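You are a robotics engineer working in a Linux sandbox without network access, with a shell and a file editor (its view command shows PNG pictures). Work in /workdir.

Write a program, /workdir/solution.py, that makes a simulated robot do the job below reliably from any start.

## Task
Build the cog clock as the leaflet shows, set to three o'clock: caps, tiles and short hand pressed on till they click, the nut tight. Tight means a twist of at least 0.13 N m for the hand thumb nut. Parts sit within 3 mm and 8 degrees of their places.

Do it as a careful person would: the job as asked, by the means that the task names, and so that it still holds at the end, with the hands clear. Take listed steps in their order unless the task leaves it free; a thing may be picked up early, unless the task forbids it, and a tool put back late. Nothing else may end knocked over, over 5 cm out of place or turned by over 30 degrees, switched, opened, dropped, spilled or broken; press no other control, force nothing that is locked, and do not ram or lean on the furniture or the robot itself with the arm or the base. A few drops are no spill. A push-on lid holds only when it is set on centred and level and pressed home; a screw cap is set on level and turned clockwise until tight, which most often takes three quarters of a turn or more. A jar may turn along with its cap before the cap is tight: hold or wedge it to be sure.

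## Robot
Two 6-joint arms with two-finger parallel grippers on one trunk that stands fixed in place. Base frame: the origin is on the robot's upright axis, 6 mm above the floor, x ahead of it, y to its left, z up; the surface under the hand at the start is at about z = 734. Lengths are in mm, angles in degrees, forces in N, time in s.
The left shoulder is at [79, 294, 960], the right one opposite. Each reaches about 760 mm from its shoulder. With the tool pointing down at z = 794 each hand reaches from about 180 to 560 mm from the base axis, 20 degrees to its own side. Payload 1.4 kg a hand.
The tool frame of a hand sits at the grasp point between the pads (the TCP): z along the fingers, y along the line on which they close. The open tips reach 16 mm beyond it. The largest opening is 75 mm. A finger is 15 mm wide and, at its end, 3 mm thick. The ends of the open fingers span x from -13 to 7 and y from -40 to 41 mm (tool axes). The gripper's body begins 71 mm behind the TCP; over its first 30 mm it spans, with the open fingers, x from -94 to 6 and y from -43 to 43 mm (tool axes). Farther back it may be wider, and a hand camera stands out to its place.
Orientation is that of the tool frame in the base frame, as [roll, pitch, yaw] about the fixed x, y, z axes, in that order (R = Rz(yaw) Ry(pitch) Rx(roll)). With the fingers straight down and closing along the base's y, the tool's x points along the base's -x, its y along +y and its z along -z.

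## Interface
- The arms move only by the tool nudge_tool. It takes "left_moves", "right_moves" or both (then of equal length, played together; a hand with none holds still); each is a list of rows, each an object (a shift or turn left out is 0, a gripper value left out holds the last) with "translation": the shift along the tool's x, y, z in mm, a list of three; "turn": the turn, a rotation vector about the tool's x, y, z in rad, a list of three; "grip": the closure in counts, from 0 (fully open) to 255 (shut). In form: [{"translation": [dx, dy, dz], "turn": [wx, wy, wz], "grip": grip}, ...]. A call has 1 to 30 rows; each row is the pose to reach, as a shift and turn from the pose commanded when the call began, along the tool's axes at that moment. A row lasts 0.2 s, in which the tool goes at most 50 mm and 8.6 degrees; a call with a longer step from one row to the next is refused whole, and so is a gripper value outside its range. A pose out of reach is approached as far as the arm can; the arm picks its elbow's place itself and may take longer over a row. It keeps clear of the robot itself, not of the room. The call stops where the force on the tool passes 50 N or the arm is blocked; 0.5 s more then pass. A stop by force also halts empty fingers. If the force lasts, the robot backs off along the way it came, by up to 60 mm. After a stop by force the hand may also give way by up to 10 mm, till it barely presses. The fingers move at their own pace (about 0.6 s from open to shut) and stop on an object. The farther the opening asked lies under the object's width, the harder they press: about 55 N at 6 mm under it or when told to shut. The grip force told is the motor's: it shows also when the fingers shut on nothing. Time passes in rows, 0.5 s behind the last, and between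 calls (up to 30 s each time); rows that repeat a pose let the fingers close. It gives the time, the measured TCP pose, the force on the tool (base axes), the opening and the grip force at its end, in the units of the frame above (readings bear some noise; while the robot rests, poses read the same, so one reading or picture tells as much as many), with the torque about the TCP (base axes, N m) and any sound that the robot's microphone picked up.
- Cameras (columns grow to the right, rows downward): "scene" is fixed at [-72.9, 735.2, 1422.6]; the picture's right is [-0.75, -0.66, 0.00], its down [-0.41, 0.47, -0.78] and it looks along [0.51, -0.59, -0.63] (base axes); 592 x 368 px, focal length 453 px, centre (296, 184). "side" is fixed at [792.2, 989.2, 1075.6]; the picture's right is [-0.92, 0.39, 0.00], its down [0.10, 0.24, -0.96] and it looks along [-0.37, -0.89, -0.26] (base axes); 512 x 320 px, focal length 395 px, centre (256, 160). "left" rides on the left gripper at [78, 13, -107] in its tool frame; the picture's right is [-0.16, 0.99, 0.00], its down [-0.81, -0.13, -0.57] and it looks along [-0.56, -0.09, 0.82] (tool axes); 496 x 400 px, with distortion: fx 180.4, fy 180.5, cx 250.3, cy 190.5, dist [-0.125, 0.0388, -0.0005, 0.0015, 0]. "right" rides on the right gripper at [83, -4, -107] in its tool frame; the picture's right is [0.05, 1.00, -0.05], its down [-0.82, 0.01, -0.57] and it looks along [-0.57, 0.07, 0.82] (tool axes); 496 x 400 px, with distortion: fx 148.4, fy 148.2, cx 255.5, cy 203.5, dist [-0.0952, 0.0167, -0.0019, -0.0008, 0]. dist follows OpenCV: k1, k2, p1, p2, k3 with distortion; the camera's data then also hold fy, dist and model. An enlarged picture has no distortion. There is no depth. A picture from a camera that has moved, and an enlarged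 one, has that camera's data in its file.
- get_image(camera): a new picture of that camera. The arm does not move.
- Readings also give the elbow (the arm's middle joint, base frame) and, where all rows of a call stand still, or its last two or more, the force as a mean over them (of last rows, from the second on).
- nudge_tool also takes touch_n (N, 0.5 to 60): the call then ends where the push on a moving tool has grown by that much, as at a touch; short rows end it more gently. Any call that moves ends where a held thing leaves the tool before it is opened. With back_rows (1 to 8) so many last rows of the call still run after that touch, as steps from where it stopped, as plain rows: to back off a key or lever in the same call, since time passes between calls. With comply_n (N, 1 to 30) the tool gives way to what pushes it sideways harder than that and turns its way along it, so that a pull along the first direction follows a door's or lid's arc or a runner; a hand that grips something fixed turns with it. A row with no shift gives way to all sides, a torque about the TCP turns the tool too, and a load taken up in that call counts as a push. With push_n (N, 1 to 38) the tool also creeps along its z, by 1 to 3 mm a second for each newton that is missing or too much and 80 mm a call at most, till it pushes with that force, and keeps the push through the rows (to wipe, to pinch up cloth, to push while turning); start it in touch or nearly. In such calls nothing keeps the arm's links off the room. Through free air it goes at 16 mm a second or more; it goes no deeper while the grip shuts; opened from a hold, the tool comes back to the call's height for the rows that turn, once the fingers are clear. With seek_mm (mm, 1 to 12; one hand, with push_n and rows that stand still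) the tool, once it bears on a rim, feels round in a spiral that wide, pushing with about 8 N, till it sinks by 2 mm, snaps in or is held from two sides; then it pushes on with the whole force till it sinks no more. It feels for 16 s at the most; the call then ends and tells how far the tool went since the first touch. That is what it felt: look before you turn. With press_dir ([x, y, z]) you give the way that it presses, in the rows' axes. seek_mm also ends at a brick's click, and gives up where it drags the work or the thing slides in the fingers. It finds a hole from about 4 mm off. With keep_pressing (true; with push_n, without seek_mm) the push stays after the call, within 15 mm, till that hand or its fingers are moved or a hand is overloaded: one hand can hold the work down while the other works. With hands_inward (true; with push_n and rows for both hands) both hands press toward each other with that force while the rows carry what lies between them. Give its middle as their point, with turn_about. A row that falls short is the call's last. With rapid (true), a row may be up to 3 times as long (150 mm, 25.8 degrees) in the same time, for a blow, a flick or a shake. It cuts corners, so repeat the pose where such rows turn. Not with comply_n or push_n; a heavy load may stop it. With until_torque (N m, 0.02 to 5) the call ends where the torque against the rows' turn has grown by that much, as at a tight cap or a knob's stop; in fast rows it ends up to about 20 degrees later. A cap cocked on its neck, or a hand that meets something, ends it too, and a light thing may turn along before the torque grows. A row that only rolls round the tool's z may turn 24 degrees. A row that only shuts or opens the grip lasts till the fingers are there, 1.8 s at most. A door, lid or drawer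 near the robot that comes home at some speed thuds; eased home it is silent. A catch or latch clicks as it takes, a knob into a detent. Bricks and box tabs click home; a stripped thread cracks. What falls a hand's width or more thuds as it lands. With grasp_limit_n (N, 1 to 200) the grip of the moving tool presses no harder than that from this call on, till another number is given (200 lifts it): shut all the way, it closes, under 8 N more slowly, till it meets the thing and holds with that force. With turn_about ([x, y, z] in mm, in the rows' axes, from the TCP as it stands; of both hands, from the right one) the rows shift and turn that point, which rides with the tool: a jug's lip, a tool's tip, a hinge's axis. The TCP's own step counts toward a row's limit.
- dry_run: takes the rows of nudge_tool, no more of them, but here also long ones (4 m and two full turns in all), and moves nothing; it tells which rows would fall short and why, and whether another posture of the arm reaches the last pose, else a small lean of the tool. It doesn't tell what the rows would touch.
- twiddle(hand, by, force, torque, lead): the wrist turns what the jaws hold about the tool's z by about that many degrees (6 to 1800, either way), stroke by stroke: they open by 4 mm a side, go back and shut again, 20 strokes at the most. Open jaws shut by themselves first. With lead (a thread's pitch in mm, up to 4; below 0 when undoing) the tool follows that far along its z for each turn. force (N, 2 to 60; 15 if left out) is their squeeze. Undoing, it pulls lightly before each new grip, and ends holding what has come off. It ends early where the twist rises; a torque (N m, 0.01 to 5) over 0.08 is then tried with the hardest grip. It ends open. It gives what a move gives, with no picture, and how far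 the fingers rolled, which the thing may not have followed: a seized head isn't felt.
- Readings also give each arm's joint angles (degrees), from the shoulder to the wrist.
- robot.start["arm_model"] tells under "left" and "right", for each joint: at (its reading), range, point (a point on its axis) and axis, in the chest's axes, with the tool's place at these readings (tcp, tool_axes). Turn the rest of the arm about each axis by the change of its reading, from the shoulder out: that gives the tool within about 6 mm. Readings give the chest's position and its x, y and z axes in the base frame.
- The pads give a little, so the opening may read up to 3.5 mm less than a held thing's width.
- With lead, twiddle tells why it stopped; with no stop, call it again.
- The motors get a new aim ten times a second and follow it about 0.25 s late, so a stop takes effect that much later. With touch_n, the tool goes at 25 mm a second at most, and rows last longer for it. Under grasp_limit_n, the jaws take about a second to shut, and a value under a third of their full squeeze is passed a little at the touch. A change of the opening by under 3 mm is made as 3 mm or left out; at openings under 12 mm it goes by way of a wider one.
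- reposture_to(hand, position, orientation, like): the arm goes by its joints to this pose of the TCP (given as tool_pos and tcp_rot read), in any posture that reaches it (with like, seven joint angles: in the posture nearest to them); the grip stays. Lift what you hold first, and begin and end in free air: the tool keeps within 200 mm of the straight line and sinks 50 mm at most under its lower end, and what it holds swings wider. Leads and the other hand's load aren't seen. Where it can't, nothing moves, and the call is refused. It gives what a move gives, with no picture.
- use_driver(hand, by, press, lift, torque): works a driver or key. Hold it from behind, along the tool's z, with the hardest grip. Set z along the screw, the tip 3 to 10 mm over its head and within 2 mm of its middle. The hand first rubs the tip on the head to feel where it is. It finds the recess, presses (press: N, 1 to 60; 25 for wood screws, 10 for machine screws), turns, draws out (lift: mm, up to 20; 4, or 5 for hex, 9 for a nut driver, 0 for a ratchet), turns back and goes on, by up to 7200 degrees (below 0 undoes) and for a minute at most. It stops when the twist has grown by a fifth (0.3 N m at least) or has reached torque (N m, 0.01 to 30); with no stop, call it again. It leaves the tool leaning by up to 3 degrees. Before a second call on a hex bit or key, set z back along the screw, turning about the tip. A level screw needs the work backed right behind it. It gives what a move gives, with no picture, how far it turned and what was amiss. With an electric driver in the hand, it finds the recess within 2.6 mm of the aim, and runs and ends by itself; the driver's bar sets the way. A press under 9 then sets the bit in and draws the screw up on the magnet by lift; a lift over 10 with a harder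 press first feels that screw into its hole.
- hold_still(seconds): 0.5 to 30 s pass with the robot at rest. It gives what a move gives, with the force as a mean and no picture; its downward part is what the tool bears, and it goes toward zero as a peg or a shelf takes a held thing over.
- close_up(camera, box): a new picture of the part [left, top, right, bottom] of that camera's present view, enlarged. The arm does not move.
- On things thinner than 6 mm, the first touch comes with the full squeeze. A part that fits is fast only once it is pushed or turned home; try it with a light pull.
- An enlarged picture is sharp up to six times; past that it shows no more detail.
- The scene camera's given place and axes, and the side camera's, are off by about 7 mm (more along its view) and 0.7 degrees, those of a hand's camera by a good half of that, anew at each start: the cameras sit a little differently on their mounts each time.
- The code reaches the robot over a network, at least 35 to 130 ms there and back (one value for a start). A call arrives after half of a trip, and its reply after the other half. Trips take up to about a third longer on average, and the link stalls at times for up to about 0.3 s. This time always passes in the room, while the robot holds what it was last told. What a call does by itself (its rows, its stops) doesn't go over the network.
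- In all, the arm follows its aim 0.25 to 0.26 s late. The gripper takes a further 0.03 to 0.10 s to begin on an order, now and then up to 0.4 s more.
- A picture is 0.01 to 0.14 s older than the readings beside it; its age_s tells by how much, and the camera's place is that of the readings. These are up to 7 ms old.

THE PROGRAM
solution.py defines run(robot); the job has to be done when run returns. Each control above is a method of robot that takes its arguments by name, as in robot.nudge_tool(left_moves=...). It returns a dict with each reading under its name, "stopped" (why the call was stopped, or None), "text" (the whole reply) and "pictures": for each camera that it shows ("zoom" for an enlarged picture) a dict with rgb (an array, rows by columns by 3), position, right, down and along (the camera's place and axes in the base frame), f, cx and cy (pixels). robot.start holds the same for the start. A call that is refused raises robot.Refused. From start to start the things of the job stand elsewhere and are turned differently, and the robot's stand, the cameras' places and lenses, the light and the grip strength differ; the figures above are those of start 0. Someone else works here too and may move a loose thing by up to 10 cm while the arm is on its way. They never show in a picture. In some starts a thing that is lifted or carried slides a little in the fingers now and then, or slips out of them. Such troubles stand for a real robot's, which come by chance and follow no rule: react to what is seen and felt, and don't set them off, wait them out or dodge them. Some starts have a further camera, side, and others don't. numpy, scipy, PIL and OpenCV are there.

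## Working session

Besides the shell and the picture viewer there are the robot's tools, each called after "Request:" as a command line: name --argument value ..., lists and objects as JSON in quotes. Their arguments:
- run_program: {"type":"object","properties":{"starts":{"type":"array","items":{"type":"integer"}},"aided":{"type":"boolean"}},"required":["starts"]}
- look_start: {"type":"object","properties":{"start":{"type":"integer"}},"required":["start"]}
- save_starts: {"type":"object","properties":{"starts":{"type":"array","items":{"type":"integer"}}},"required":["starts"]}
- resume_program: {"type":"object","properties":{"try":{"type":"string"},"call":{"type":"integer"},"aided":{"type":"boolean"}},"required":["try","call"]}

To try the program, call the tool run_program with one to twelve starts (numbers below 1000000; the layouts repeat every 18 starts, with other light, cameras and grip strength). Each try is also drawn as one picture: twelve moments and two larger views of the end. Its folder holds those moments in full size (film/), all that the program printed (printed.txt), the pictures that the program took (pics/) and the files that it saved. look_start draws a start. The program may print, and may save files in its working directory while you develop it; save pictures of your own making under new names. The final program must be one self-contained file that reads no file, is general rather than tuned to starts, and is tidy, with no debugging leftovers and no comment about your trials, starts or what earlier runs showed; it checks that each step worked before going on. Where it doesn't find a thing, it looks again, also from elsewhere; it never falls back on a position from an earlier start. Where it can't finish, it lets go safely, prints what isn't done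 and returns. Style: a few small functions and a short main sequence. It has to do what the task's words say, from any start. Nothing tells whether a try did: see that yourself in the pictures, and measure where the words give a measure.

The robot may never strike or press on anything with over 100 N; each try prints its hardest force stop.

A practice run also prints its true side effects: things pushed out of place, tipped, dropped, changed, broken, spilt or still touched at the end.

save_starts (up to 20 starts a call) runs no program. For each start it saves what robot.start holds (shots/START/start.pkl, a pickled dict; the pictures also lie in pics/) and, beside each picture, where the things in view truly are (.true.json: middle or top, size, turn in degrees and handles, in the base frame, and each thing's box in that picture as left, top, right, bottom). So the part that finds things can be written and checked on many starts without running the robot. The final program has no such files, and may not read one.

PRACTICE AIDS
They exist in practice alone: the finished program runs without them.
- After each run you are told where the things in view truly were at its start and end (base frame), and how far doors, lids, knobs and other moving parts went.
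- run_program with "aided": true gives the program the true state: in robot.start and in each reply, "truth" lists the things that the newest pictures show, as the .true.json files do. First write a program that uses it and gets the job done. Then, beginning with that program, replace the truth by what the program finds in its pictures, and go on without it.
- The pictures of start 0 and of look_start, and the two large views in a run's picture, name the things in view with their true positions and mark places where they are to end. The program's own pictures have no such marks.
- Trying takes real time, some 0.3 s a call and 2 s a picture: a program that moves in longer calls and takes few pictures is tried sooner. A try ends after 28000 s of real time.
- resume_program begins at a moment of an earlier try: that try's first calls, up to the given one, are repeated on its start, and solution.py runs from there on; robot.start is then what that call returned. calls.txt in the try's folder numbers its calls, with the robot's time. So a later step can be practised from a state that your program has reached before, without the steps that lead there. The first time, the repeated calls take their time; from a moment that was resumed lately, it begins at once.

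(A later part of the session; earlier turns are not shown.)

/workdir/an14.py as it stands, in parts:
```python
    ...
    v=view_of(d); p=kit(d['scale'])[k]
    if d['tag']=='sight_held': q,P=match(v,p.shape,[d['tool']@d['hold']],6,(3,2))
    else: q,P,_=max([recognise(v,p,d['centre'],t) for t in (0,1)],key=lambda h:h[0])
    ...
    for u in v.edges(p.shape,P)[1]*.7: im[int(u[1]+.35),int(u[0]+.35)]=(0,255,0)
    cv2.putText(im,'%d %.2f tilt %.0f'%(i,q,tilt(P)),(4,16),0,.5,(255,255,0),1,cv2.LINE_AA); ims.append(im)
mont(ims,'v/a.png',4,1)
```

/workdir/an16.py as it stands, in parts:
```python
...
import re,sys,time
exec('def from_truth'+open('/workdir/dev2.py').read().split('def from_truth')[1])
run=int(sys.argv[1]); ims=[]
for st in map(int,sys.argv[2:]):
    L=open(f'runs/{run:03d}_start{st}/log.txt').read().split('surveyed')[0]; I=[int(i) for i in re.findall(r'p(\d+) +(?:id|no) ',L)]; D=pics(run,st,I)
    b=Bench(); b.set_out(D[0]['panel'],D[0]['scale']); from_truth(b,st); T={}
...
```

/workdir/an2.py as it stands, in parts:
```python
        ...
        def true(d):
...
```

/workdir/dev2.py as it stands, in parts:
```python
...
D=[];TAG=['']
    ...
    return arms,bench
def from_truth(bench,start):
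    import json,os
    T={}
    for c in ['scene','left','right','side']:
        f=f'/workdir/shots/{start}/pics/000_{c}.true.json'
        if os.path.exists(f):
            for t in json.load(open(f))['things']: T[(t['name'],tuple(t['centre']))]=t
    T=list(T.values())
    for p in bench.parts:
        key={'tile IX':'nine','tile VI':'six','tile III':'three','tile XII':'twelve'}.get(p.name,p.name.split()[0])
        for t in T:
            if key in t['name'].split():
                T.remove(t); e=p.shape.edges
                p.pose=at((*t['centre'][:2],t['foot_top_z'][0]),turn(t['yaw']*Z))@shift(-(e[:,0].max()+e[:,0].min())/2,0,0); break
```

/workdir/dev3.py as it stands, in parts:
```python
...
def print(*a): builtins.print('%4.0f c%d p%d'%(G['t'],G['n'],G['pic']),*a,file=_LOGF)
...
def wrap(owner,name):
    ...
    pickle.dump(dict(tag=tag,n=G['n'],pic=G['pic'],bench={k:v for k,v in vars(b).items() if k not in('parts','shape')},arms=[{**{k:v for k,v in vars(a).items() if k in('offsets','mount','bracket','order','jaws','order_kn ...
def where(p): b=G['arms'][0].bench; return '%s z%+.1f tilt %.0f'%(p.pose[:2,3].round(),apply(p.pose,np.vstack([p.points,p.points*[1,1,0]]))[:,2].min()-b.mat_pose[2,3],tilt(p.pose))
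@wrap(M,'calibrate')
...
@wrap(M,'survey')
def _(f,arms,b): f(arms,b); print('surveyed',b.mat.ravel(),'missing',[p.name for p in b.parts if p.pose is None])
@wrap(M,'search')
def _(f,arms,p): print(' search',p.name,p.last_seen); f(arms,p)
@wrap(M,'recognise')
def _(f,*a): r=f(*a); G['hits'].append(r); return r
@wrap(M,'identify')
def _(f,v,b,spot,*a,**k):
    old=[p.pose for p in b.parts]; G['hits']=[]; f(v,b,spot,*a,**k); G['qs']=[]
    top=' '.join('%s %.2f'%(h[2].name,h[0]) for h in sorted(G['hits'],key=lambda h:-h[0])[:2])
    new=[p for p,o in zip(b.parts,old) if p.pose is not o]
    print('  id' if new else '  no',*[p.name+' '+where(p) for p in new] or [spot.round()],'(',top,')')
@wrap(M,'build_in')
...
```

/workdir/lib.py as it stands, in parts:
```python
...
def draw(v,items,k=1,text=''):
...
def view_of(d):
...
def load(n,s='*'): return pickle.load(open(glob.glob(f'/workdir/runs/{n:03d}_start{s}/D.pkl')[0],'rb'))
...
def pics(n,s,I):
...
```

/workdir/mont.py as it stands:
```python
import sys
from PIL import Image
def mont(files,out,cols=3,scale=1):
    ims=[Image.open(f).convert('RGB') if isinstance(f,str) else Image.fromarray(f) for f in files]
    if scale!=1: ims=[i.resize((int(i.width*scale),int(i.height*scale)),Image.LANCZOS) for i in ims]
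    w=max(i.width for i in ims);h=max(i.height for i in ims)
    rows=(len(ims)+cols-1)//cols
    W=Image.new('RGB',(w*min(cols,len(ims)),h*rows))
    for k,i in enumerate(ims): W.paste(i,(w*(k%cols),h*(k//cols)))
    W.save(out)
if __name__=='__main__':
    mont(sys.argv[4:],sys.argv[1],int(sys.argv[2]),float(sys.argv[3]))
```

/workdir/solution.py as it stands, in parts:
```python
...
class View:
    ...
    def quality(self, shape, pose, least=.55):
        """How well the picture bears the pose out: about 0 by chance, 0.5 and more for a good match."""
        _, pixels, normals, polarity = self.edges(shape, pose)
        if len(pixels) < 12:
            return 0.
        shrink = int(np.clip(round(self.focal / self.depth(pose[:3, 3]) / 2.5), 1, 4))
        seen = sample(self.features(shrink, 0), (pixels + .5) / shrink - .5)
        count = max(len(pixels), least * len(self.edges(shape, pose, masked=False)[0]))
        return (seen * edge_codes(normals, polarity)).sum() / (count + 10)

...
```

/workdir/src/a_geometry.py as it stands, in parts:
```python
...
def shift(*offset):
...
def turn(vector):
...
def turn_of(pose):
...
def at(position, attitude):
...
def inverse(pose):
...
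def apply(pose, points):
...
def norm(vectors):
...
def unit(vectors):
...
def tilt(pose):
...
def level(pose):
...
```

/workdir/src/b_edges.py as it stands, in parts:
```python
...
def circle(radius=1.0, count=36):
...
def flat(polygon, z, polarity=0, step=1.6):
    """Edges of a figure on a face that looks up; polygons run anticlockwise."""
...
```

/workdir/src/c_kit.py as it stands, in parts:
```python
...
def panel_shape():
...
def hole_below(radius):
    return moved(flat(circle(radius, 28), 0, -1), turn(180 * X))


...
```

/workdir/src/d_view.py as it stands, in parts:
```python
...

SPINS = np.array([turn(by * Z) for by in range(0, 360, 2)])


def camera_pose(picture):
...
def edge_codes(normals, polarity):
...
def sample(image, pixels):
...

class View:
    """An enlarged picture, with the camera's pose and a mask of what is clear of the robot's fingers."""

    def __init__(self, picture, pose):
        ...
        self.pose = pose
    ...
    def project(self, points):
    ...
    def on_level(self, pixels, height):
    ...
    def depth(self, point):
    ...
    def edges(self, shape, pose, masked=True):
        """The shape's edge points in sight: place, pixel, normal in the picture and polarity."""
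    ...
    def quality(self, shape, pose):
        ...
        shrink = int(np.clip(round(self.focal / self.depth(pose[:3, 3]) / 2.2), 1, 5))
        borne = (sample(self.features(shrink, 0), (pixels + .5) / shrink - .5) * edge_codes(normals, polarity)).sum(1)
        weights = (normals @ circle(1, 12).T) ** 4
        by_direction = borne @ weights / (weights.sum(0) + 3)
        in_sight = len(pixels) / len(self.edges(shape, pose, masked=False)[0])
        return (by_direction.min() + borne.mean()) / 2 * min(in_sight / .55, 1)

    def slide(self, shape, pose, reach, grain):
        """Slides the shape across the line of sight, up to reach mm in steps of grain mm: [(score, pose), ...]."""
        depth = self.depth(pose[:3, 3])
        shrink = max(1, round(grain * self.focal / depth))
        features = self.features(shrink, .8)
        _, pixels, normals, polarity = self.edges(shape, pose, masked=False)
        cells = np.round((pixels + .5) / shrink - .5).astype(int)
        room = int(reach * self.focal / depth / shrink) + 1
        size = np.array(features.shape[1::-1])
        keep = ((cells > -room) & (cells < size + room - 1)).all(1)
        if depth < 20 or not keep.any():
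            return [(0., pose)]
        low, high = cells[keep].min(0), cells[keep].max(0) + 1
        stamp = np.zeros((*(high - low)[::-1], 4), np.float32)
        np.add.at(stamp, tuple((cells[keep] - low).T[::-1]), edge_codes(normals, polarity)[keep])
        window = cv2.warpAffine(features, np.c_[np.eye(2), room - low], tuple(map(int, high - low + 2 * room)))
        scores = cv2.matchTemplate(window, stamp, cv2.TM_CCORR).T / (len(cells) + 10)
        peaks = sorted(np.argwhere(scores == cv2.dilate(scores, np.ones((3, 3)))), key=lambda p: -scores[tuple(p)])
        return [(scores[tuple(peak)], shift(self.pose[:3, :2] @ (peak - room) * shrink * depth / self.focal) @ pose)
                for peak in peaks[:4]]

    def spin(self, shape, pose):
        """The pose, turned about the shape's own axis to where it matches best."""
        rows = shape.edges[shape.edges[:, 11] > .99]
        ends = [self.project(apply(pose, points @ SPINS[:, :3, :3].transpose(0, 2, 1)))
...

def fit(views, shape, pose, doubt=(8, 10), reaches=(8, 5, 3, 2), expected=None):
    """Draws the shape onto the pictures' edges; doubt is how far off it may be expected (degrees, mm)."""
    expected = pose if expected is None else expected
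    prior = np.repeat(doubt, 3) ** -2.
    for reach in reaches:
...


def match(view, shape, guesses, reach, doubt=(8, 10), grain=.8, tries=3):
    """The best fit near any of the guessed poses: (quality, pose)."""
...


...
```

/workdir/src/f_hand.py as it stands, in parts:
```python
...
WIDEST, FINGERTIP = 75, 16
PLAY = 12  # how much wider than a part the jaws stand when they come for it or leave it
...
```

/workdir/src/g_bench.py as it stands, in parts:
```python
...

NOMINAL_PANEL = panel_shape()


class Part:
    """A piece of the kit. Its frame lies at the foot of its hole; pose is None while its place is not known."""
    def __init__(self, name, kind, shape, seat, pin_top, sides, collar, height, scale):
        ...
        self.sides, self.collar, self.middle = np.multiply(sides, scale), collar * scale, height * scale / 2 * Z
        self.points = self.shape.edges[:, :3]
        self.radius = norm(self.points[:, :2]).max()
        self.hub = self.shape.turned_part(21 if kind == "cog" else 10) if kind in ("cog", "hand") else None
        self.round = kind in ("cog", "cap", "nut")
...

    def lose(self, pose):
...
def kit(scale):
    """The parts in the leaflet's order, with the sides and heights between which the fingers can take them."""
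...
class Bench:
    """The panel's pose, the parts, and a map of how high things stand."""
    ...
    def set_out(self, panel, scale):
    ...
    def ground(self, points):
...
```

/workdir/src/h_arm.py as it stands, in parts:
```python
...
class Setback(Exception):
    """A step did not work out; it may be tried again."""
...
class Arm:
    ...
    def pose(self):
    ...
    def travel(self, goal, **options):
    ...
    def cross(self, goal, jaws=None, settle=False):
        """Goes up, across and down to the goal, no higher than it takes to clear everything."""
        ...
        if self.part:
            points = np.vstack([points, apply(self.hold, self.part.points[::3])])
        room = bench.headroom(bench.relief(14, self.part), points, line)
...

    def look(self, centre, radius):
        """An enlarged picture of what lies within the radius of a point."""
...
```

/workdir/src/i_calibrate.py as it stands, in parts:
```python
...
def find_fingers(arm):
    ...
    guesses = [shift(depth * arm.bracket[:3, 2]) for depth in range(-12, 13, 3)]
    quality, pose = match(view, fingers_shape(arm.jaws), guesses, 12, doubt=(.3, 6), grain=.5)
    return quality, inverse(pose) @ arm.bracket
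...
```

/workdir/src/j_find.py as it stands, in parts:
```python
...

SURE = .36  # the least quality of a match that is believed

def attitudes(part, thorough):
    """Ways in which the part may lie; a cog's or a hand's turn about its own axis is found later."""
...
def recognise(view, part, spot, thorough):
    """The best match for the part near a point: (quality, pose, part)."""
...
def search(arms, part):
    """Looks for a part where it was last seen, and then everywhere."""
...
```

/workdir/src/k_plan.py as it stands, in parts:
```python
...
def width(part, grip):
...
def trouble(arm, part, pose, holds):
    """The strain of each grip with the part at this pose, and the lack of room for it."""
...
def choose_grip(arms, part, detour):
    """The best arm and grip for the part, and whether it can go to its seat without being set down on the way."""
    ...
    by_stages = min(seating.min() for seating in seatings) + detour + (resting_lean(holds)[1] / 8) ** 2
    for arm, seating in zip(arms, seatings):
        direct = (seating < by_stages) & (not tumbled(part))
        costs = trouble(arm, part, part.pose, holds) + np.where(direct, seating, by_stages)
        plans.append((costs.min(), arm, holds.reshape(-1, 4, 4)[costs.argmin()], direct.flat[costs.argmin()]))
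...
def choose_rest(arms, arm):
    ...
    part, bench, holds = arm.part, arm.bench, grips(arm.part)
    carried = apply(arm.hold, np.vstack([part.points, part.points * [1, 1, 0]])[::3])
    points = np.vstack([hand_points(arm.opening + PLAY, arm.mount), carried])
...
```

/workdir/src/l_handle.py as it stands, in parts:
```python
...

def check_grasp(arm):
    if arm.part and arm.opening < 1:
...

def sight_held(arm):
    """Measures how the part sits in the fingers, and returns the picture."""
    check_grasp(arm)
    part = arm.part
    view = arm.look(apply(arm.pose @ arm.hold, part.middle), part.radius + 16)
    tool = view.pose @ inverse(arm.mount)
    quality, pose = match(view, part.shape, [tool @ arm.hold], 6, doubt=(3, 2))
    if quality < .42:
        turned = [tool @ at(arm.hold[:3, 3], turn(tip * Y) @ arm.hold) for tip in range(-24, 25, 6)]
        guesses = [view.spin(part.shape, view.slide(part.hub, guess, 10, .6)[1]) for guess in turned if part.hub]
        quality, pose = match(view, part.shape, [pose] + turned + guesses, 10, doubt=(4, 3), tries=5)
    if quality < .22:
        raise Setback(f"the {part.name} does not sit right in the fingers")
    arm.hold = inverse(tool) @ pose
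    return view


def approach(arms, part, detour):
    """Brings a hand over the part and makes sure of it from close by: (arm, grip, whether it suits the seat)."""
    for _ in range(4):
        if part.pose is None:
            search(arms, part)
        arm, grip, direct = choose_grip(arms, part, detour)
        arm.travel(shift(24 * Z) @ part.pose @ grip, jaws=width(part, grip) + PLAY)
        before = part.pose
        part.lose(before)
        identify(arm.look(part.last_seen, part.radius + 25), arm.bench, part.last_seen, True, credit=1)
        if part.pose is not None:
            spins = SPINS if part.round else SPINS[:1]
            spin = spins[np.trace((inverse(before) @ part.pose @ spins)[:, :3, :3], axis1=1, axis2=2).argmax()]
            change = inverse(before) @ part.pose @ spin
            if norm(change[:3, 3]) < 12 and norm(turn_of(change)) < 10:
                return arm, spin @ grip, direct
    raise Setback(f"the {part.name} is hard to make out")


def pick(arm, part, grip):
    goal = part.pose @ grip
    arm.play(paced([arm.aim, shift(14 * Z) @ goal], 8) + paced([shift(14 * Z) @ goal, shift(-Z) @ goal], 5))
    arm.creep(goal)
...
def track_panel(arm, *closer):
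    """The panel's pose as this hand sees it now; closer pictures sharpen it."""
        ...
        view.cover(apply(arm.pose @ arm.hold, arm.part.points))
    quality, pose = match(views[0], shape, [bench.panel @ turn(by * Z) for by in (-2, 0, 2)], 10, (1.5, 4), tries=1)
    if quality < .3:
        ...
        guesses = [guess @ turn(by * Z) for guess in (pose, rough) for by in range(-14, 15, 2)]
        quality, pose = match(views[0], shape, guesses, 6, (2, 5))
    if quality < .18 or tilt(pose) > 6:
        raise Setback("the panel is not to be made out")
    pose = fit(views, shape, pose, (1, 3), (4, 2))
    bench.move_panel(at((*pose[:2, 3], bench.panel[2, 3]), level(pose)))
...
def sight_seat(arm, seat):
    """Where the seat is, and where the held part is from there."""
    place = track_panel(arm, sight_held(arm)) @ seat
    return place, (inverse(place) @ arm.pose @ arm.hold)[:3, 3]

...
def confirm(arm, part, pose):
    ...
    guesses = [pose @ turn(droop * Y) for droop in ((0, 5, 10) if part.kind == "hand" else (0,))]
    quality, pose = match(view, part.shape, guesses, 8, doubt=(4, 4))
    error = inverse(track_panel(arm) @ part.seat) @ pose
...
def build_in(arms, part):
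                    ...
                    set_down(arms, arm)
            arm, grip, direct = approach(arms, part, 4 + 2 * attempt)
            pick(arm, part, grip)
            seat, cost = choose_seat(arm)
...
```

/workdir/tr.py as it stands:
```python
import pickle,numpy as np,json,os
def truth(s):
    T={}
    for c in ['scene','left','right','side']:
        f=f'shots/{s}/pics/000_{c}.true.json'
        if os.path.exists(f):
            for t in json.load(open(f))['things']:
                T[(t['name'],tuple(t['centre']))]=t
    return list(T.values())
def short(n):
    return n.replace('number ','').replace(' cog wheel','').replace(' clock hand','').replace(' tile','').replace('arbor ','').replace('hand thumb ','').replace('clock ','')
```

```bash
cd /workdir && python - <<'E'
import json,cv2,numpy as np
out=[]
for s in list(range(37))+[41]:
    im=cv2.imread(f'shots/{s}/pics/000_scene.png')[...,::-1].astype(float); T=json.load(open(f'shots/{s}/pics/000_scene.true.json'))['things']
    r=[]
    for t in T:
        if 'tile' in t['name'] and 'box' in t:
            b=t['box']; p=im[max(int(b[1]),0):int(b[3])+1,max(int(b[0]),0):int(b[2])+1].reshape(-1,3)
            if len(p): r.append(p[np.argsort(-p.min(1))[:max(3,len(p)//8)]])
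    p=np.log(np.vstack(r)+10)
    out.append('%d:%.2f/%.0f'%(s,np.median(p[:,0]-p[:,2]),np.exp(np.median(p))-10))
print(*out)
from tr import *
for t in truth(5):
    if 'cap' in t['name'] or 'nut' in t['name'] or 'board' in t['name'] or 'panel' in t['name']: print(t['name'],t['centre'],t.get('size'),t.get('foot_top_z'))
E
grep -h calibrated runs/018_start*/log.txt; python - <<'E'
import os; os.chdir('/workdir')
from tr import *
for s in (1,5,8,9):
    for t in truth(s):
        if 'board' in t['name'] or 'panel' in t['name']: print(s,t['name'],t['centre'],t.get('size'),t.get('foot_top_z'),t['yaw'])
E
```

```text
0:0.19/230 1:0.06/219 2:0.16/218 3:0.12/159 4:0.21/159 5:0.15/170 6:0.12/205 7:0.18/144 8:0.15/250 9:0.19/180 10:0.13/199 11:0.14/201 12:0.18/188 13:0.24/166 14:0.11/226 15:0.19/229 16:0.05/244 17:0.22/194 18:0.10/242 19:0.06/243 20:0.04/255 21:0.19/205 22:0.18/124 23:0.17/212 24:0.28/130 25:0.18/168 26:0.07/198 27:0.19/182 28:0.07/187 29:0.28/200 30:0.23/175 31:0.12/202 32:0.19/197 33:0.18/185 34:0.23/177 35:0.07/231 36:0.09/221 41:0.20/204
arbor cap [303.0, -324.0, 764.0] [15.0, 15.0, 10.0] [759.0, 769.0]
arbor cap [255.0, -162.0, 764.0] [15.0, 15.0, 10.0] [759.0, 769.0]
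arbor cap [345.0, -339.0, 764.0] [15.0, 15.0, 10.0] [759.0, 769.0]
hand thumb nut [254.0, -289.0, 763.0] [16.0, 15.0, 9.0] [759.0, 768.0]
  76 c47 p23 calibrated [493.7 165.8 773.6  -0.   -0.  -84.2] 0.926 [-0.8  0.  -0.2  0.3 -1.3  3.9] [-0.6  0.5 -0.3 -0.  -1.3 -1.6]
  79 c47 p23 calibrated [407.5  -8.8 789.6  -0.    0.  -93.9] 0.925 [-1.7 -0.1  0.2  2.4 -1.2 -2.1] [ 0.1 -0.1 -0.3  0.1 -1.9  2. ]
  73 c47 p23 calibrated [513.   73.4 772.9  -0.    0.  -85.1] 0.972 [ 0.7 -0.1 -0.2  1.8 -0.2 -1.3] [-0.2  0.9 -1.1  5.1  2.9  1.7]
  73 c47 p23 calibrated [428.2  80.4 780.5   0.    0.  -84.3] 0.959 [-0.3  0.  -0.1  2.7  0.9 -4.5] [ 0.4  0.1 -0.2  1.2 -0.9  2.6]
9 clock panel [445.0, 74.0, 795.0] [231.0, 251.0, 89.0] [750.0, 840.0] -85.0
```

```bash
cd /workdir && cat > an17.py <<'E'
from lib import *
ims=[]
for st,I in ((5,[137,138,142,144,145,147,149]),(9,[188,189,190,192,194])):
  for i,d in zip(I,pics(18,st,I)):
    v=view_of(d); p=kit(d['scale'])[6]
    if d['tag']=='sight_held': q,P=match(v,p.shape,[level(d['tool']@d['hold'])],6,(3,3),grain=.35); e=(inverse(d['tool'])@P)[:3,3]
    else: q,P,_=recognise(v,p,d['centre'],0); e=P[:3,3]-[0,0,d['panel'][2,3]-28*d['scale']]
    print(st,i,'%.2f'%q,e,'tilt %.0f'%tilt(P),'dist %.0f'%v.depth(P[:3,3]),v.pose[:3,2])
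    c=v.project(apply(P,p.middle)); k=v.depth(P[:3,3])/v.focal*10
    A=np.c_[np.eye(2)*k,150-c*k]; im=cv2.warpAffine((255*(v.image/255)**.7).astype(np.uint8),A,(300,300),flags=cv2.INTER_CUBIC)
    for u in v.edges(p.shape,P)[1]*k+A[:,2]: cv2.circle(im,tuple(map(int,u+.5)),1,(0,255,0),-1)
    cv2.putText(im,'%d %.2f'%(i,q),(4,16),0,.5,(255,255,0),1,cv2.LINE_AA); ims.append(im)
mont(ims,'v/a.png',4,1)
E
python an17.py
```

```text
5 137 0.49 [ 255.14 -161.34    3.55] tilt 1 dist 157 [ 0.08 -0.72 -0.69]
5 138 0.58 [ 254.76 -153.33   -3.01] tilt 0 dist 184 [ 0.25  0.72 -0.65]
5 142 0.43 [ 255.09 -155.84   -3.4 ] tilt 1 dist 163 [ 0.11  0.99 -0.07]
5 144 0.36 [ 3.12  0.21 15.49] tilt 1 dist 151 [ 0.27  0.71 -0.65]
5 145 0.31 [ 0.28  0.   18.39] tilt 1 dist 154 [ 0.52  0.57 -0.63]
5 147 0.33 [ 2.39 -0.14 16.01] tilt 1 dist 151 [ 0.54  0.58 -0.61]
5 149 0.23 [ 5.1   0.07 22.4 ] tilt 1 dist 154 [ 0.37  0.46 -0.81]
9 188 0.51 [293.95  48.31  -1.42] tilt 0 dist 166 [-0.54 -0.5  -0.67]
9 189 0.29 [ 0.71 -0.49 16.93] tilt 1 dist 150 [-0.53 -0.51 -0.68]
9 190 0.25 [-2.21  0.08 18.44] tilt 1 dist 153 [ 0.4   0.13 -0.91]
9 192 0.27 [ 0.02  0.23 17.81] tilt 1 dist 151 [ 0.67  0.29 -0.69]
9 194 0.21 [ 0.4   0.72 18.44] tilt 3 dist 151 [ 0.77  0.35 -0.54]
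```

View /workdir/v/a.png

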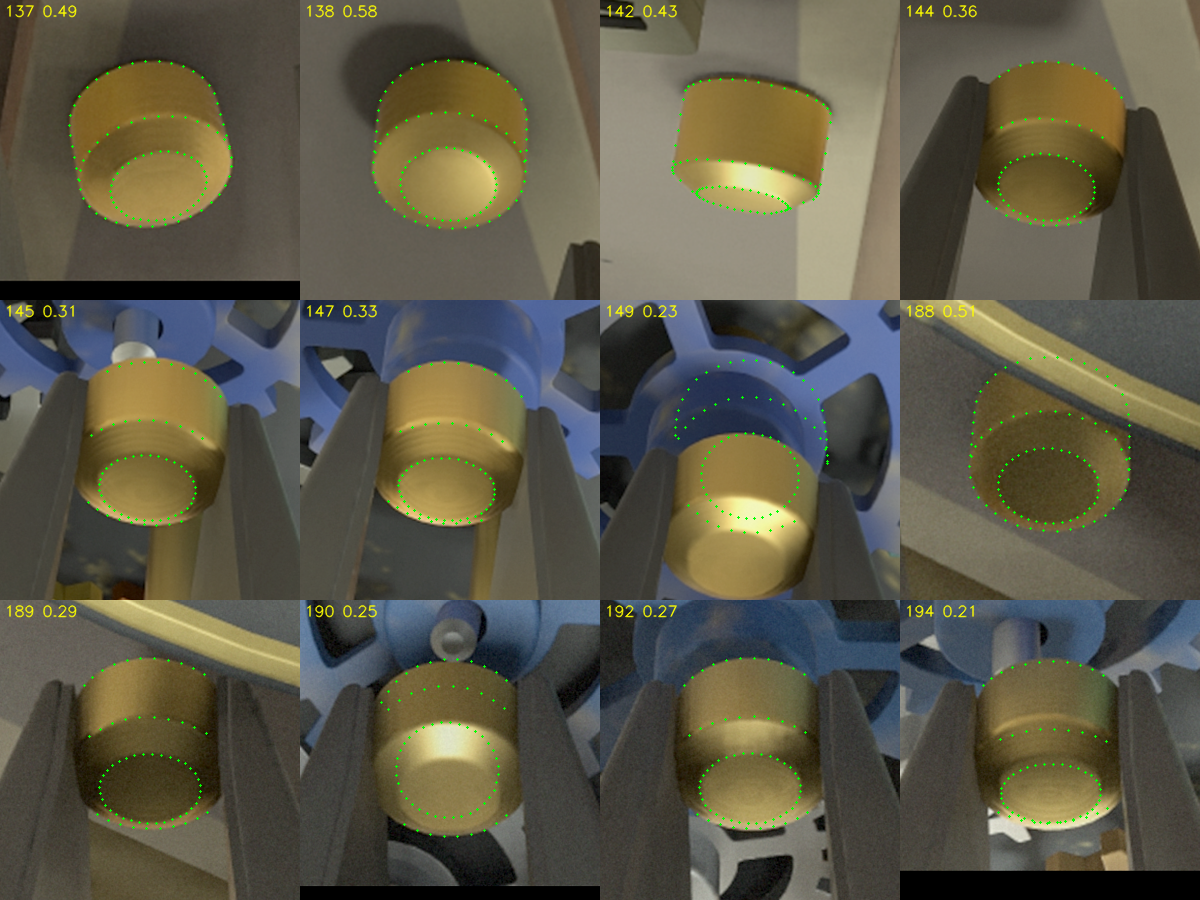

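```bash
cd /workdir && cat > ed.py <<'E'
def sub(f,a,b,n=1):
    p='/workdir/'+(f if '.' in f else __import__('glob').glob('/workdir/src/%s_*.py'%f)[0][9:]); s=open(p).read()
    assert s.count(a)==n,(f,a,s.count(a)); open(p,'w').write(s.replace(a,b))
def redef(f,name,text):
    import re,glob
    p=glob.glob('/workdir/src/%s_*.py'%f)[0]; s=open(p).read()
    m=re.search(r'^( *)def %s\(.*\n(?:\1 .*\n|\n(?=\n*\1 ))*'%name,s,re.M); assert m,name
    open(p,'w').write(s[:m.start()]+text.lstrip('\n')+s[m.end():])
E
python - <<'E'
from ed import *
sub('d','def fit(views, shape, pose, doubt=(8, 10), reaches=(8, 5, 3, 2), expected=None):\n    """Draws the shape onto the pictures\' edges; doubt is how far off it may be expected (degrees, mm)."""\n    expected = pose if expected is None else expected\n    prior = np.repeat(doubt, 3) ** -2.',
 'def fit(views, shape, pose, doubt, reaches=(8, 5, 3, 2)):\n    """Draws the shape onto the pictures\' edges; doubt is how far off its tilt, turn and place may be."""\n    expected, prior = pose, np.repeat(doubt, (2, 1, 3)) ** -2.')
sub('d','doubt=(8, 10), grain','doubt=(8, 8, 10), grain')
sub('i','doubt=(.3, 6)','doubt=(.3, .3, 6)')
sub('l','10, (1.5, 4), tries=1)','10, (1.5, 1.5, 4),\n                          tries=1)')
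sub('l','6, (2, 5))','6, (2, 2, 5))'); sub('l','pose, (1, 3), (4, 2))','pose, (1, 1, 3), (4, 2))')
sub('d','    def slide(self','''    def warmth(self, point):
        """The log of red over blue round about a point."""
        ring = np.vstack([circle(4, 12), circle(6, 12)]) @ self.pose[:3, :2].T
        return np.median(np.log(sample(self.smooth, self.project(point + ring)) + 10) @ [1, 0, -1])

    def slide(self''')
sub('g','NOMINAL_PANEL = panel_shape()\n','''NOMINAL_PANEL = panel_shape()
WARMTH = {"teal": -.55, "silver": 0, "copper": .95, "blue": -.65, "red": .8, "gold": .7,
          "cap": .8, "tile": .12, "short": .1, "long": .1, "nut": .65}
''')
sub('g','        self.points = self.shape.edges[:, :3]\n        self.radius = norm(self.points[:, :2]).max()\n','''        self.points = np.vstack([self.shape.edges[::2, :3], self.shape.edges[1::4, :3] * [1, 1, 0]])
        self.radius, self.warmth = norm(self.points[:, :2]).max(), WARMTH[name.split()[0]]
''')
sub('k','apply(arm.hold, np.vstack([part.points, part.points * [1, 1, 0]])[::3])','apply(arm.hold, part.points[::2])')
sub('h','self.part.points[::3]','self.part.points')
sub('j','SURE = .36  # the least quality of a match that is believed','SURE = .32  # the least merit of a match that is believed')
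redef('j','recognise','''
def rate(view, part, quality, pose):
    """A match, marked down where the colour is off or the part would not lie flat: (merit, pose, part)."""
    off_colour = max(abs(view.warmth(apply(pose, part.middle)) - part.warmth) - .3, 0)
    return quality - .6 * off_colour - .07 * (tilt(pose) > 6), pose, part


def recognise(view, part, spot, thorough):
    guesses = [at(spot, attitude) @ shift(-part.middle) for attitude in attitudes(part, thorough)]
    if part.hub:
        hubs = [match(view, part.hub, [guess], 30, (1, 1, 6))[1] for guess in guesses]
        guesses = [view.spin(part.shape, hub) for hub in hubs]
    doubt, tries = ((8, 8, 10), 6) if thorough else ((.7, 8, 10), 2)
    return rate(view, part, *match(view, part.shape, guesses, 2 if part.hub else 16, doubt, tries=tries))
''')
redef('j','identify','''
def identify(view, bench, spot, thorough, expected=()):
    """Takes note of the loose part that lies at a point, unless a better match for it is known elsewhere."""
    loose = sorted((part for part in bench.parts[::-1] if not part.done), key=lambda part: -part.trust)
    loose = {part.name.split(" at ")[0]: part for part in loose}.values()
    eye = view.pose[:3, 3]
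    taken = [apply(part.pose, part.middle) - eye for part in bench.parts if part.pose is not None]

    def free(hit):
        ray = unit(apply(hit[1], hit[2].middle) - eye)
        return all(norm(np.cross(ray, place)) > 11 for place in taken)

    def best_of(hits):
        return max(filter(free, hits), key=lambda hit: hit[0] + .12 * bool(hit[2].hub), default=(0, None, None))

    hits = [*expected] + [recognise(view, part, spot, False) for part in loose]
    merit, _, likeliest = best_of(hits)
    hits += [recognise(view, part, spot, True) for part in loose
             if merit < .5 and (thorough and part.pose is None or part is likeliest and merit > .2)]
    merit, pose, part = best_of(hits)
    if merit > SURE and merit + len(expected) > part.trust:
        part.pose, part.trust = pose, merit + len(expected)
''')
sub('k','''    for arm, seating in zip(arms, seatings):
''','''    points = apply(part.pose, part.points)
    resting = shift(np.clip((arms[0].bench.ground(points) - points[:, 2]).max(), 0, 6) * Z) @ part.pose
    for arm, seating in zip(arms, seatings):
''')
sub('k','trouble(arm, part, part.pose, holds) + np','trouble(arm, part, resting, holds) + np')
redef('l','sight_held','''
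def sight_held(arm):
    """Measures how the part sits in the fingers, and returns the picture."""
    check_grasp(arm)
    part = arm.part
    view = arm.look(apply(arm.pose @ arm.hold, part.middle), part.radius + 16)
    tool = view.pose @ inverse(arm.mount)
    quality, pose = match(view, part.shape, [tool @ arm.hold], 2, (1, 2, .3), grain=.35, tries=2)
    if quality < .42:
        pads = (FINGERTIP - 3) * Z
        guesses = [tool @ shift(pads) @ turn(tip * Y) @ shift(-pads) @ arm.hold for tip in range(-42, 43, 7)]
        guesses += [view.spin(part.shape, view.slide(part.hub, guess, 6, .5)[0][1]) for guess in guesses if part.hub]
        slid = match(view, part.shape, guesses, 5, (4, 4, 2), grain=.5, tries=5)
        quality, pose = slid if slid[0] > quality + .1 else (quality, pose)
    if quality < .17:
        raise Setback(f"the {part.name} does not sit right in the fingers")
    arm.hold = alike(part, inverse(tool) @ pose, arm.hold)
    return view
''')
sub('l','def check_grasp(arm):','''def alike(part, pose, other):
    """The pose; a round part's is turned about its axis to come nearest to the other."""
    poses = pose @ (SPINS if part.round else SPINS[:1])
    return poses[(poses * other)[:, :3, :3].sum((1, 2)).argmax()]


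def check_grasp(arm):''')
redef('l','approach','''
def approach(arms, part, detour):
    """Brings a hand over the part and makes sure of it from close by: (arm, tool pose, whether it suits the seat)."""
    for _ in range(4):
        if part.pose is None:
            search(arms, part)
        arm, grip, direct = choose_grip(arms, part, detour)
        before = part.pose
        arm.travel(shift(24 * Z) @ before @ grip, jaws=width(part, grip) + PLAY)
        part.lose(before)
        view = arm.look(part.last_seen, part.radius + 25)
        expected = rate(view, part, *match(view, part.shape, [before], 18, (2, 4, 8)))
        identify(view, arm.bench, part.last_seen, True, [expected])
        if part.pose is not None:
            change = inverse(before) @ alike(part, part.pose, before)
            if norm(change[:3, 3]) < 20 and norm(turn_of(change)) < 10:
                return arm, before @ change @ grip, direct
    raise Setback(f"the {part.name} is hard to make out")
''')
sub('l','def pick(arm, part, grip):\n    goal = part.pose @ grip\n','def pick(arm, part, goal):\n')
sub('l','arm, grip, direct = approach(arms, part, 4 + 2 * attempt)\n            pick(arm, part, grip)','arm, goal, direct = approach(arms, part, 4 + 2 * attempt)\n            pick(arm, part, goal)')
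sub('l','match(view, part.shape, guesses, 8, doubt=(4, 4))','match(view, part.shape, guesses, 6, (2, 4, 2), grain=.5)')
E
grep -n "alike" src/*.py
```

```text
src/l_handle.py:13:def alike(part, pose, other):
src/l_handle.py:41:    arm.hold = alike(part, inverse(tool) @ pose, arm.hold)
src/l_handle.py:58:            change = inverse(before) @ alike(part, part.pose, before)
```

```bash
cd /workdir && python - <<'E'
from ed import *
sub('l','arm.hold = alike(part, inverse(tool) @ pose, arm.hold)','arm.hold = inverse(tool) @ pose')
sub('l','''    place = track_panel(arm, sight_held(arm)) @ seat
''','''    panel = track_panel(arm, sight_held(arm))
    place = alike(arm.part, panel @ seat, arm.pose @ arm.hold)
''')
sub('dev3.py',"""@wrap(M,'recognise')
def _(f,*a): r=f(*a); G['hits'].append(r); return r""","""@wrap(M,'rate')
def _(f,*a): r=f(*a); G.setdefault('hits',[]).append(r); return r""")
sub('dev3.py',"G['hits']=[]; f(v,b,spot,*a,**k); G['qs']=[]","f(v,b,spot,*a,**k); G['qs']=[]")
sub('dev3.py',"'(',top,')')","'(',top,')'); G['hits']=[]")
sub('dev3.py',"np.vstack([p.points,p.points*[1,1,0]])","p.points")
E
cat > an18.py <<'E'
# replay identify on the survey pictures of a run
from lib import *
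import re,sys,time
exec('def from_truth'+open('/workdir/dev2.py').read().split('def from_truth')[1])
run=int(sys.argv[1])
for st in map(int,sys.argv[2:]):
    L=open(f'runs/{run:03d}_start{st}/log.txt').read().split('surveyed')[0]; I=[int(i) for i in re.findall(r'p(\d+) +(?:id|no) ',L)]; D=pics(run,st,I)
    b=Bench(); b.set_out(D[0]['panel'],D[0]['scale']); tb=Bench(); tb.set_out(b.panel,b.scale); from_truth(tb,st%18); t=time.time()
    for i,d in zip(I,D): identify(view_of(d),b,d['centre'],False)
    out=[]
    for p in b.parts:
        T=[x.pose for x in tb.parts if x.name[:6]==p.name[:6] and (p.kind=='cap' or x.name==p.name) and x.pose is not None]; n=p.name.replace('tile ','').split()[0]
        out.append(n+':NONE' if p.pose is None else '%s:%d/e%d/t%d'%(n,100*p.trust,min([norm((x-p.pose)[:2,3]) for x in T],default=-1),tilt(p.pose)))
    print(st,'%.0fs'%(time.time()-t),*out)
E
python an18.py 18 1 5 8 9
```

```text
1 29s teal:57/e1/t0 silver:57/e2/t0 copper:50/e0/t0 blue:57/e0/t0 red:49/e2/t0 gold:55/e4/t0 cap:61/e2/t0 cap:32/e4/t0 cap:57/e7/t0 IX:67/e1/t0 VI:67/e6/t0 III:65/e3/t0 XII:63/e1/t0 short:63/e3/t0 long:55/e6/t0 nut:57/e2/t0
5 26s teal:57/e14/t0 silver:48/e15/t0 copper:52/e7/t14 blue:58/e11/t1 red:56/e10/t0 gold:49/e7/t17 cap:62/e4/t0 cap:61/e5/t0 cap:68/e6/t0 IX:66/e5/t0 VI:63/e4/t0 III:62/e4/t0 XII:NONE short:63/e7/t0 long:54/e7/t8 nut:47/e3/t0
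8 33s teal:56/e8/t0 silver:53/e5/t0 copper:51/e6/t15 blue:52/e6/t0 red:55/e6/t0 gold:55/e6/t0 cap:45/e17/t0 cap:62/e13/t0 cap:NONE IX:64/e17/t0 VI:NONE III:57/e16/t0 XII:66/e19/t0 short:60/e17/t0 long:54/e14/t15 nut:49/e18/t0
9 32s teal:44/e12/t15 silver:50/e11/t0 copper:48/e10/t18 blue:55/e10/t0 red:48/e12/t0 gold:52/e13/t0 cap:46/e229/t0 cap:65/e10/t0 cap:61/e9/t0 IX:68/e6/t0 VI:NONE III:59/e9/t0 XII:68/e6/t0 short:57/e9/t0 long:56/e7/t0 nut:51/e8/t0
```

```bash
cd /workdir && python - <<'E'
from lib import *
ims=[]
for st,I in ((8,[28,40,157,159]),):
    for i,d in zip(I,pics(18,st,I)):
        v=view_of(d); K=kit(d['scale']); r=[recognise(v,K[k],d['centre'],t) for k in (6,10) for t in (0,1)]; print(i,['%.2f'%x[0] for x in r]); q,P,p=max(r,key=lambda h:h[0])
        ims.append(draw(v,[(p.shape,P)],1,str(i)))
mont(ims,'v/a.png',4,.7)
for t in truth(8):
    if 'cap' in t['name'] or 'six' in t['name']: print(t)
E
grep -n "cap\|p28\|p40 " runs/018_start8/log.txt | head -14 | cut -c1-120
```

```text
28 ['0.22', '0.30', '-0.02', '-0.07']
40 ['0.14', '0.03', '0.12', '-0.03']
157 ['0.07', '0.05', '0.02', '0.20']
159 ['0.09', '0.13', '0.16', '0.25']
{'name': 'arbor cap', 'centre': [509.0, -288.0, 748.0], 'size': [16.0, 16.0, 11.0], 'yaw': 136.0, 'tilt': 0, 'foot_top_z': [742.0, 753.0]}
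{'name': 'arbor cap', 'centre': [642.0, -235.0, 748.0], 'size': [16.0, 16.0, 11.0], 'yaw': 170.0, 'tilt': 0, 'foot_top_z': [742.0, 753.0]}
{'name': 'arbor cap', 'centre': [390.0, -55.0, 748.0], 'size': [16.0, 16.0, 11.0], 'yaw': -114.0, 'tilt': 0, 'foot_top_z': [742.0, 753.0]}
{'name': 'number six tile', 'centre': [598.0, -308.0, 741.0], 'size': [23.0, 17.0, 10.0], 'yaw': 9.0, 'tilt': 90, 'foot_top_z': [732.0, 749.0]}
5:  78 c53 p28   no [ 487. -299.  751.] ( nut 0.29 cap at 12 0.27 )
6:  78 c54 p29   id nut [ 475. -214.] z-3.4 tilt 1 ( nut 0.48 cap at 12 0.36 )
13:  88 c63 p37   id cap at 12 [ 634. -248.] z-8.2 tilt 2 ( cap at 12 0.45 nut 0.34 )
14:  88 c64 p38   no [ 672. -298.  751.] ( tile XII 0.17 cap at 8 0.16 )
16:  88 c66 p40   no [ 596. -322.  751.] ( cap at 8 0.18 tile VI 0.14 )
19:  88 c69 p43   no [ 570. -319.  751.] ( cap at 8 0.19 tile III 0.18 )
26: 103 c80 p52   id cap at 8 [378. -61.] z-4.9 tilt 6 ( cap at 8 0.60 nut 0.32 )
55: 142 c121 p86 surveyed [-376. -156.  379.  144.] missing ['cap at 4', 'tile VI', 'long hand']
78: 203 c165 p107   id copper cog [339. 126.] z-11.9 tilt 14 ( copper cog 0.46 cap at 4 0.43 )
120: 310 c257 p152 PART cap at 4
121: 310 c257 p152  search cap at 4 None
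122: 319 c261 p154   id cap at 4 [ 415. -308.] z-25.7 tilt 83 ( cap at 4 0.40 tile VI 0.19 )
124: 325 c263 p155   no [ 415. -314.  728.] ( long hand 0.27 cap at 4 0.26 )
125: 325 c263 p155  search cap at 4 [ 415.  -313.5  728.5]
```

View /workdir/v/a.png

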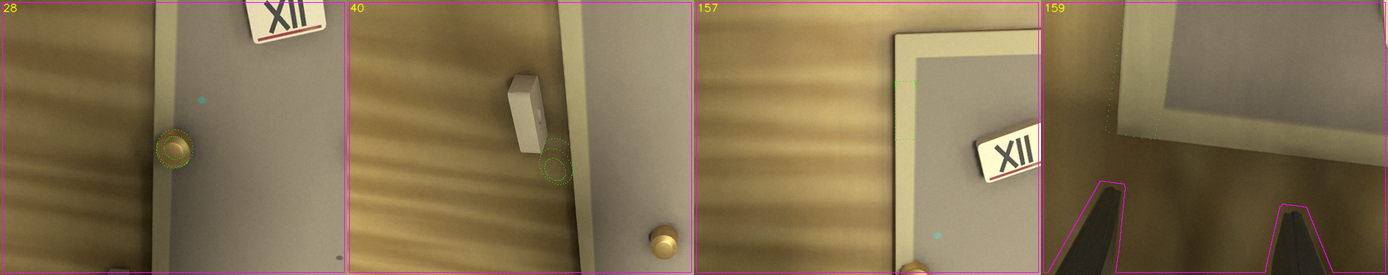

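```bash
cd /workdir && cat >> lib.py <<'E'
def crop(v,items,c,ppm=10,size=300,text=''):
    u0=v.project(c); k=v.depth(c)/v.focal*ppm
    A=np.c_[np.eye(2)*k,size/2-u0*k]; im=cv2.warpAffine((255*(v.image/255)**.7).astype(np.uint8),A,(size,size),flags=cv2.INTER_CUBIC)
    for (sh,P),col in zip(items,((0,255,0),(255,0,0),(0,255,255))):
        for u in v.edges(sh,P)[1]*k+A[:,2]: cv2.circle(im,tuple(map(int,u+.5)),int(ppm>5),col,-1)
    cv2.putText(im,text,(4,16),0,.5,(255,255,0),1,cv2.LINE_AA); return im
E
python - <<'E'
from lib import *
ims=[]
d,e=pics(18,8,[28,40]); K=kit(d['scale'])
v=view_of(d); p=K[6]
for t in (0,1):
    q,P,_=recognise(v,p,d['centre'],t); ims.append(crop(v,[(p.shape,P)],d['centre'],7,text='%.2f z%.0f t%.0f'%(q,P[2,3],tilt(P))))
print(v.focal,v.depth(d['centre']),v.centre,v.image.shape,[(dz,'%.2f'%recognise(v,p,d['centre']+dz*unit(d['centre']-v.pose[:3,3]),0)[0]) for dz in (-10,0,10,20,30)])
v=view_of(e); p=K[10]; c=v.on_level(np.array([255,163.]),741); print(c,e['centre'],v.project(e['centre']),v.warmth(c))
for cc in (c,v.on_level(np.array([255,163.]),751)):
    q,P,_=recognise(v,p,cc,1); ims.append(crop(v,[(p.shape,P)],c,7,text='%.2f z%.0f t%.0f'%(q,P[2,3],tilt(P))))
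mont(ims,'v/a.png',4,1)
E
```

```text
922.3 286.72441287568626 [355.9 468.6] (394, 496, 3) [(-10, '0.23'), (0, '0.22'), (10, '0.44'), (20, '0.44'), (30, '0.44')]
[ 585.52 -323.85  741.  ] [ 595.53 -321.7   750.69] [258.35 215.6 ] 0.301241397857666
```

View /workdir/v/a.png

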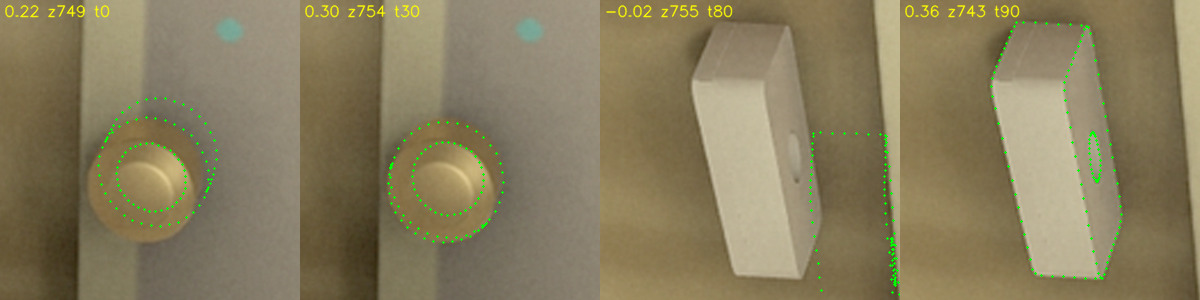

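```bash
cd /workdir && python - <<'E'
from ed import *
sub('d','class View:','''def balanced(support, normals):
    """The support for edge points, averaged so that it is high only if edges of every direction have some."""
    weights = (normals @ COMPASS.T) ** 4
    return ((support @ weights / (weights.sum(0) + 3)).min(-1) + support.mean(-1)) / 2


class View:''')
sub('d','range(0, 360, 2)])\n','range(0, 360, 2)])\nCOMPASS = circle(1, 12)[:6]\n')
sub('d','''        borne = (sample(self.features(shrink, 0), (pixels + .5) / shrink - .5) * edge_codes(normals, polarity)).sum(1)
        weights = (normals @ circle(1, 12).T) ** 4
        by_direction = borne @ weights / (weights.sum(0) + 3)
''','''        seen = sample(self.features(shrink, 0), (pixels + .5) / shrink - .5)
''')
sub('d','return (by_direction.min() + borne.mean()) / 2 * min','return balanced((seen * edge_codes(normals, polarity)).sum(1), normals) * min')
redef('d','slide','''
    def slide(self, shape, pose, reach, grain):
        """Slides the shape across the line of sight, up to reach mm in steps of grain mm: [(score, pose), ...]."""
        depth = self.depth(pose[:3, 3])
        shrink = max(1, round(grain * self.focal / depth))
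        features = self.features(shrink, .8)
        _, pixels, normals, polarity = self.edges(shape, pose, masked=False)
        cells = np.round((pixels + .5) / shrink - .5).astype(int)
        room = int(reach * self.focal / depth / shrink) + 1
        keep = ((cells > -room) & (cells < np.add(features.shape[1::-1], room - 1))).all(1)
        if depth < 20 or not keep.any():
            return [(0., pose)]
        low, high = cells[keep].min(0), cells[keep].max(0) + 1
        (x, y), codes = (cells[keep] - low).T, edge_codes(normals, polarity)[keep]
        stamp = np.zeros((*(high - low)[::-1], 4), np.float32)
        np.add.at(stamp, (y, x), codes)
        window = cv2.warpAffine(features, np.c_[np.eye(2), room - low], tuple(map(int, high - low + 2 * room)))
        sums = cv2.matchTemplate(window, stamp, cv2.TM_CCORR).T
        summits = sums == cv2.dilate(sums, np.ones((3, 3)))
        peaks = np.argwhere(summits)[np.argsort(-sums[summits])[:12]]
        scores = balanced((window[y + peaks[:, 1:], x + peaks[:, :1]] * codes).sum(2), normals[keep]) * keep.mean()
        steps = (peaks - room) * shrink * depth / self.focal @ self.pose[:3, :2].T
        return [(scores[best], shift(steps[best]) @ pose) for best in np.argsort(-scores)[:4]]
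''')
sub('c','flat(circle(radius, 28), 0, -1)','flat(circle(radius, 20), 0)')
sub('j','''((8, 8, 10), 6) if thorough else ((.7, 8, 10), 2)
    return rate(view, part, *match(view, part.shape, guesses, 2 if part.hub else 16, doubt, tries=tries))''','''((8, 8, 10), 6) if thorough else ((.7, 8, 10), 1 if part.hub else 3)
    return rate(view, part, *match(view, part.shape, guesses, 2 if part.hub else 22, doubt, .7, tries))''')
sub('j','[guess], 30, (1, 1, 6))[1]','[guess], 30, (1, 1, 6), tries=1 if thorough else 2)[1]')
E
python - <<'E'
from lib import *
for i,d in zip((28,40,157,159),pics(18,8,[28,40,157,159])):
    v=view_of(d); K=kit(d['scale']); r=[recognise(v,K[k],d['centre'],t) for k in (6,10) for t in (0,1)]; print(i,['%.2f'%x[0] for x in r])
E
python an18.py 18 1 5 8 9
```

```text
28 ['0.44', '0.35', '-0.03', '-0.04']
40 ['0.04', '-0.01', '0.12', '0.49']
157 ['0.12', '0.10', '0.00', '0.15']
159 ['0.10', '0.18', '0.16', '0.08']
1 31s teal:57/e1/t0 silver:57/e2/t0 copper:50/e0/t0 blue:57/e0/t0 red:49/e2/t0 gold:55/e4/t0 cap:61/e2/t0 cap:32/e4/t0 cap:57/e7/t0 IX:67/e1/t0 VI:67/e6/t0 III:65/e3/t0 XII:63/e1/t0 short:63/e3/t0 long:55/e6/t0 nut:57/e2/t0
5 29s teal:57/e14/t0 silver:48/e15/t0 copper:52/e7/t14 blue:57/e10/t0 red:56/e10/t0 gold:49/e7/t17 cap:62/e4/t0 cap:61/e5/t0 cap:68/e6/t0 IX:66/e5/t0 VI:63/e4/t0 III:62/e4/t0 XII:NONE short:63/e7/t0 long:54/e7/t8 nut:47/e3/t0
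8 39s teal:56/e8/t0 silver:53/e5/t0 copper:51/e6/t15 blue:52/e6/t0 red:55/e6/t0 gold:55/e6/t0 cap:44/e19/t0 cap:45/e17/t0 cap:62/e13/t0 IX:64/e17/t0 VI:NONE III:57/e16/t0 XII:66/e19/t0 short:60/e17/t0 long:54/e14/t15 nut:49/e18/t0
9 37s teal:44/e12/t15 silver:50/e11/t0 copper:48/e10/t18 blue:55/e10/t0 red:48/e12/t0 gold:52/e13/t0 cap:46/e229/t0 cap:65/e10/t0 cap:61/e9/t0 IX:68/e6/t0 VI:NONE III:59/e9/t0 XII:68/e6/t0 short:57/e9/t0 long:56/e7/t0 nut:51/e8/t0
```

```bash
cd /workdir && cat src/*.py dev3.py > solution.py && python -m pyflakes solution.py 2>&1 | head; python -c "import ast;ast.parse(open('solution.py').read())"; df -h /workdir | tail -1; du -sh runs
```

```text
python3.13: No module named pyflakes
/dev/vda        252G  3.7G   78G   5% /
2.2G	runs
```

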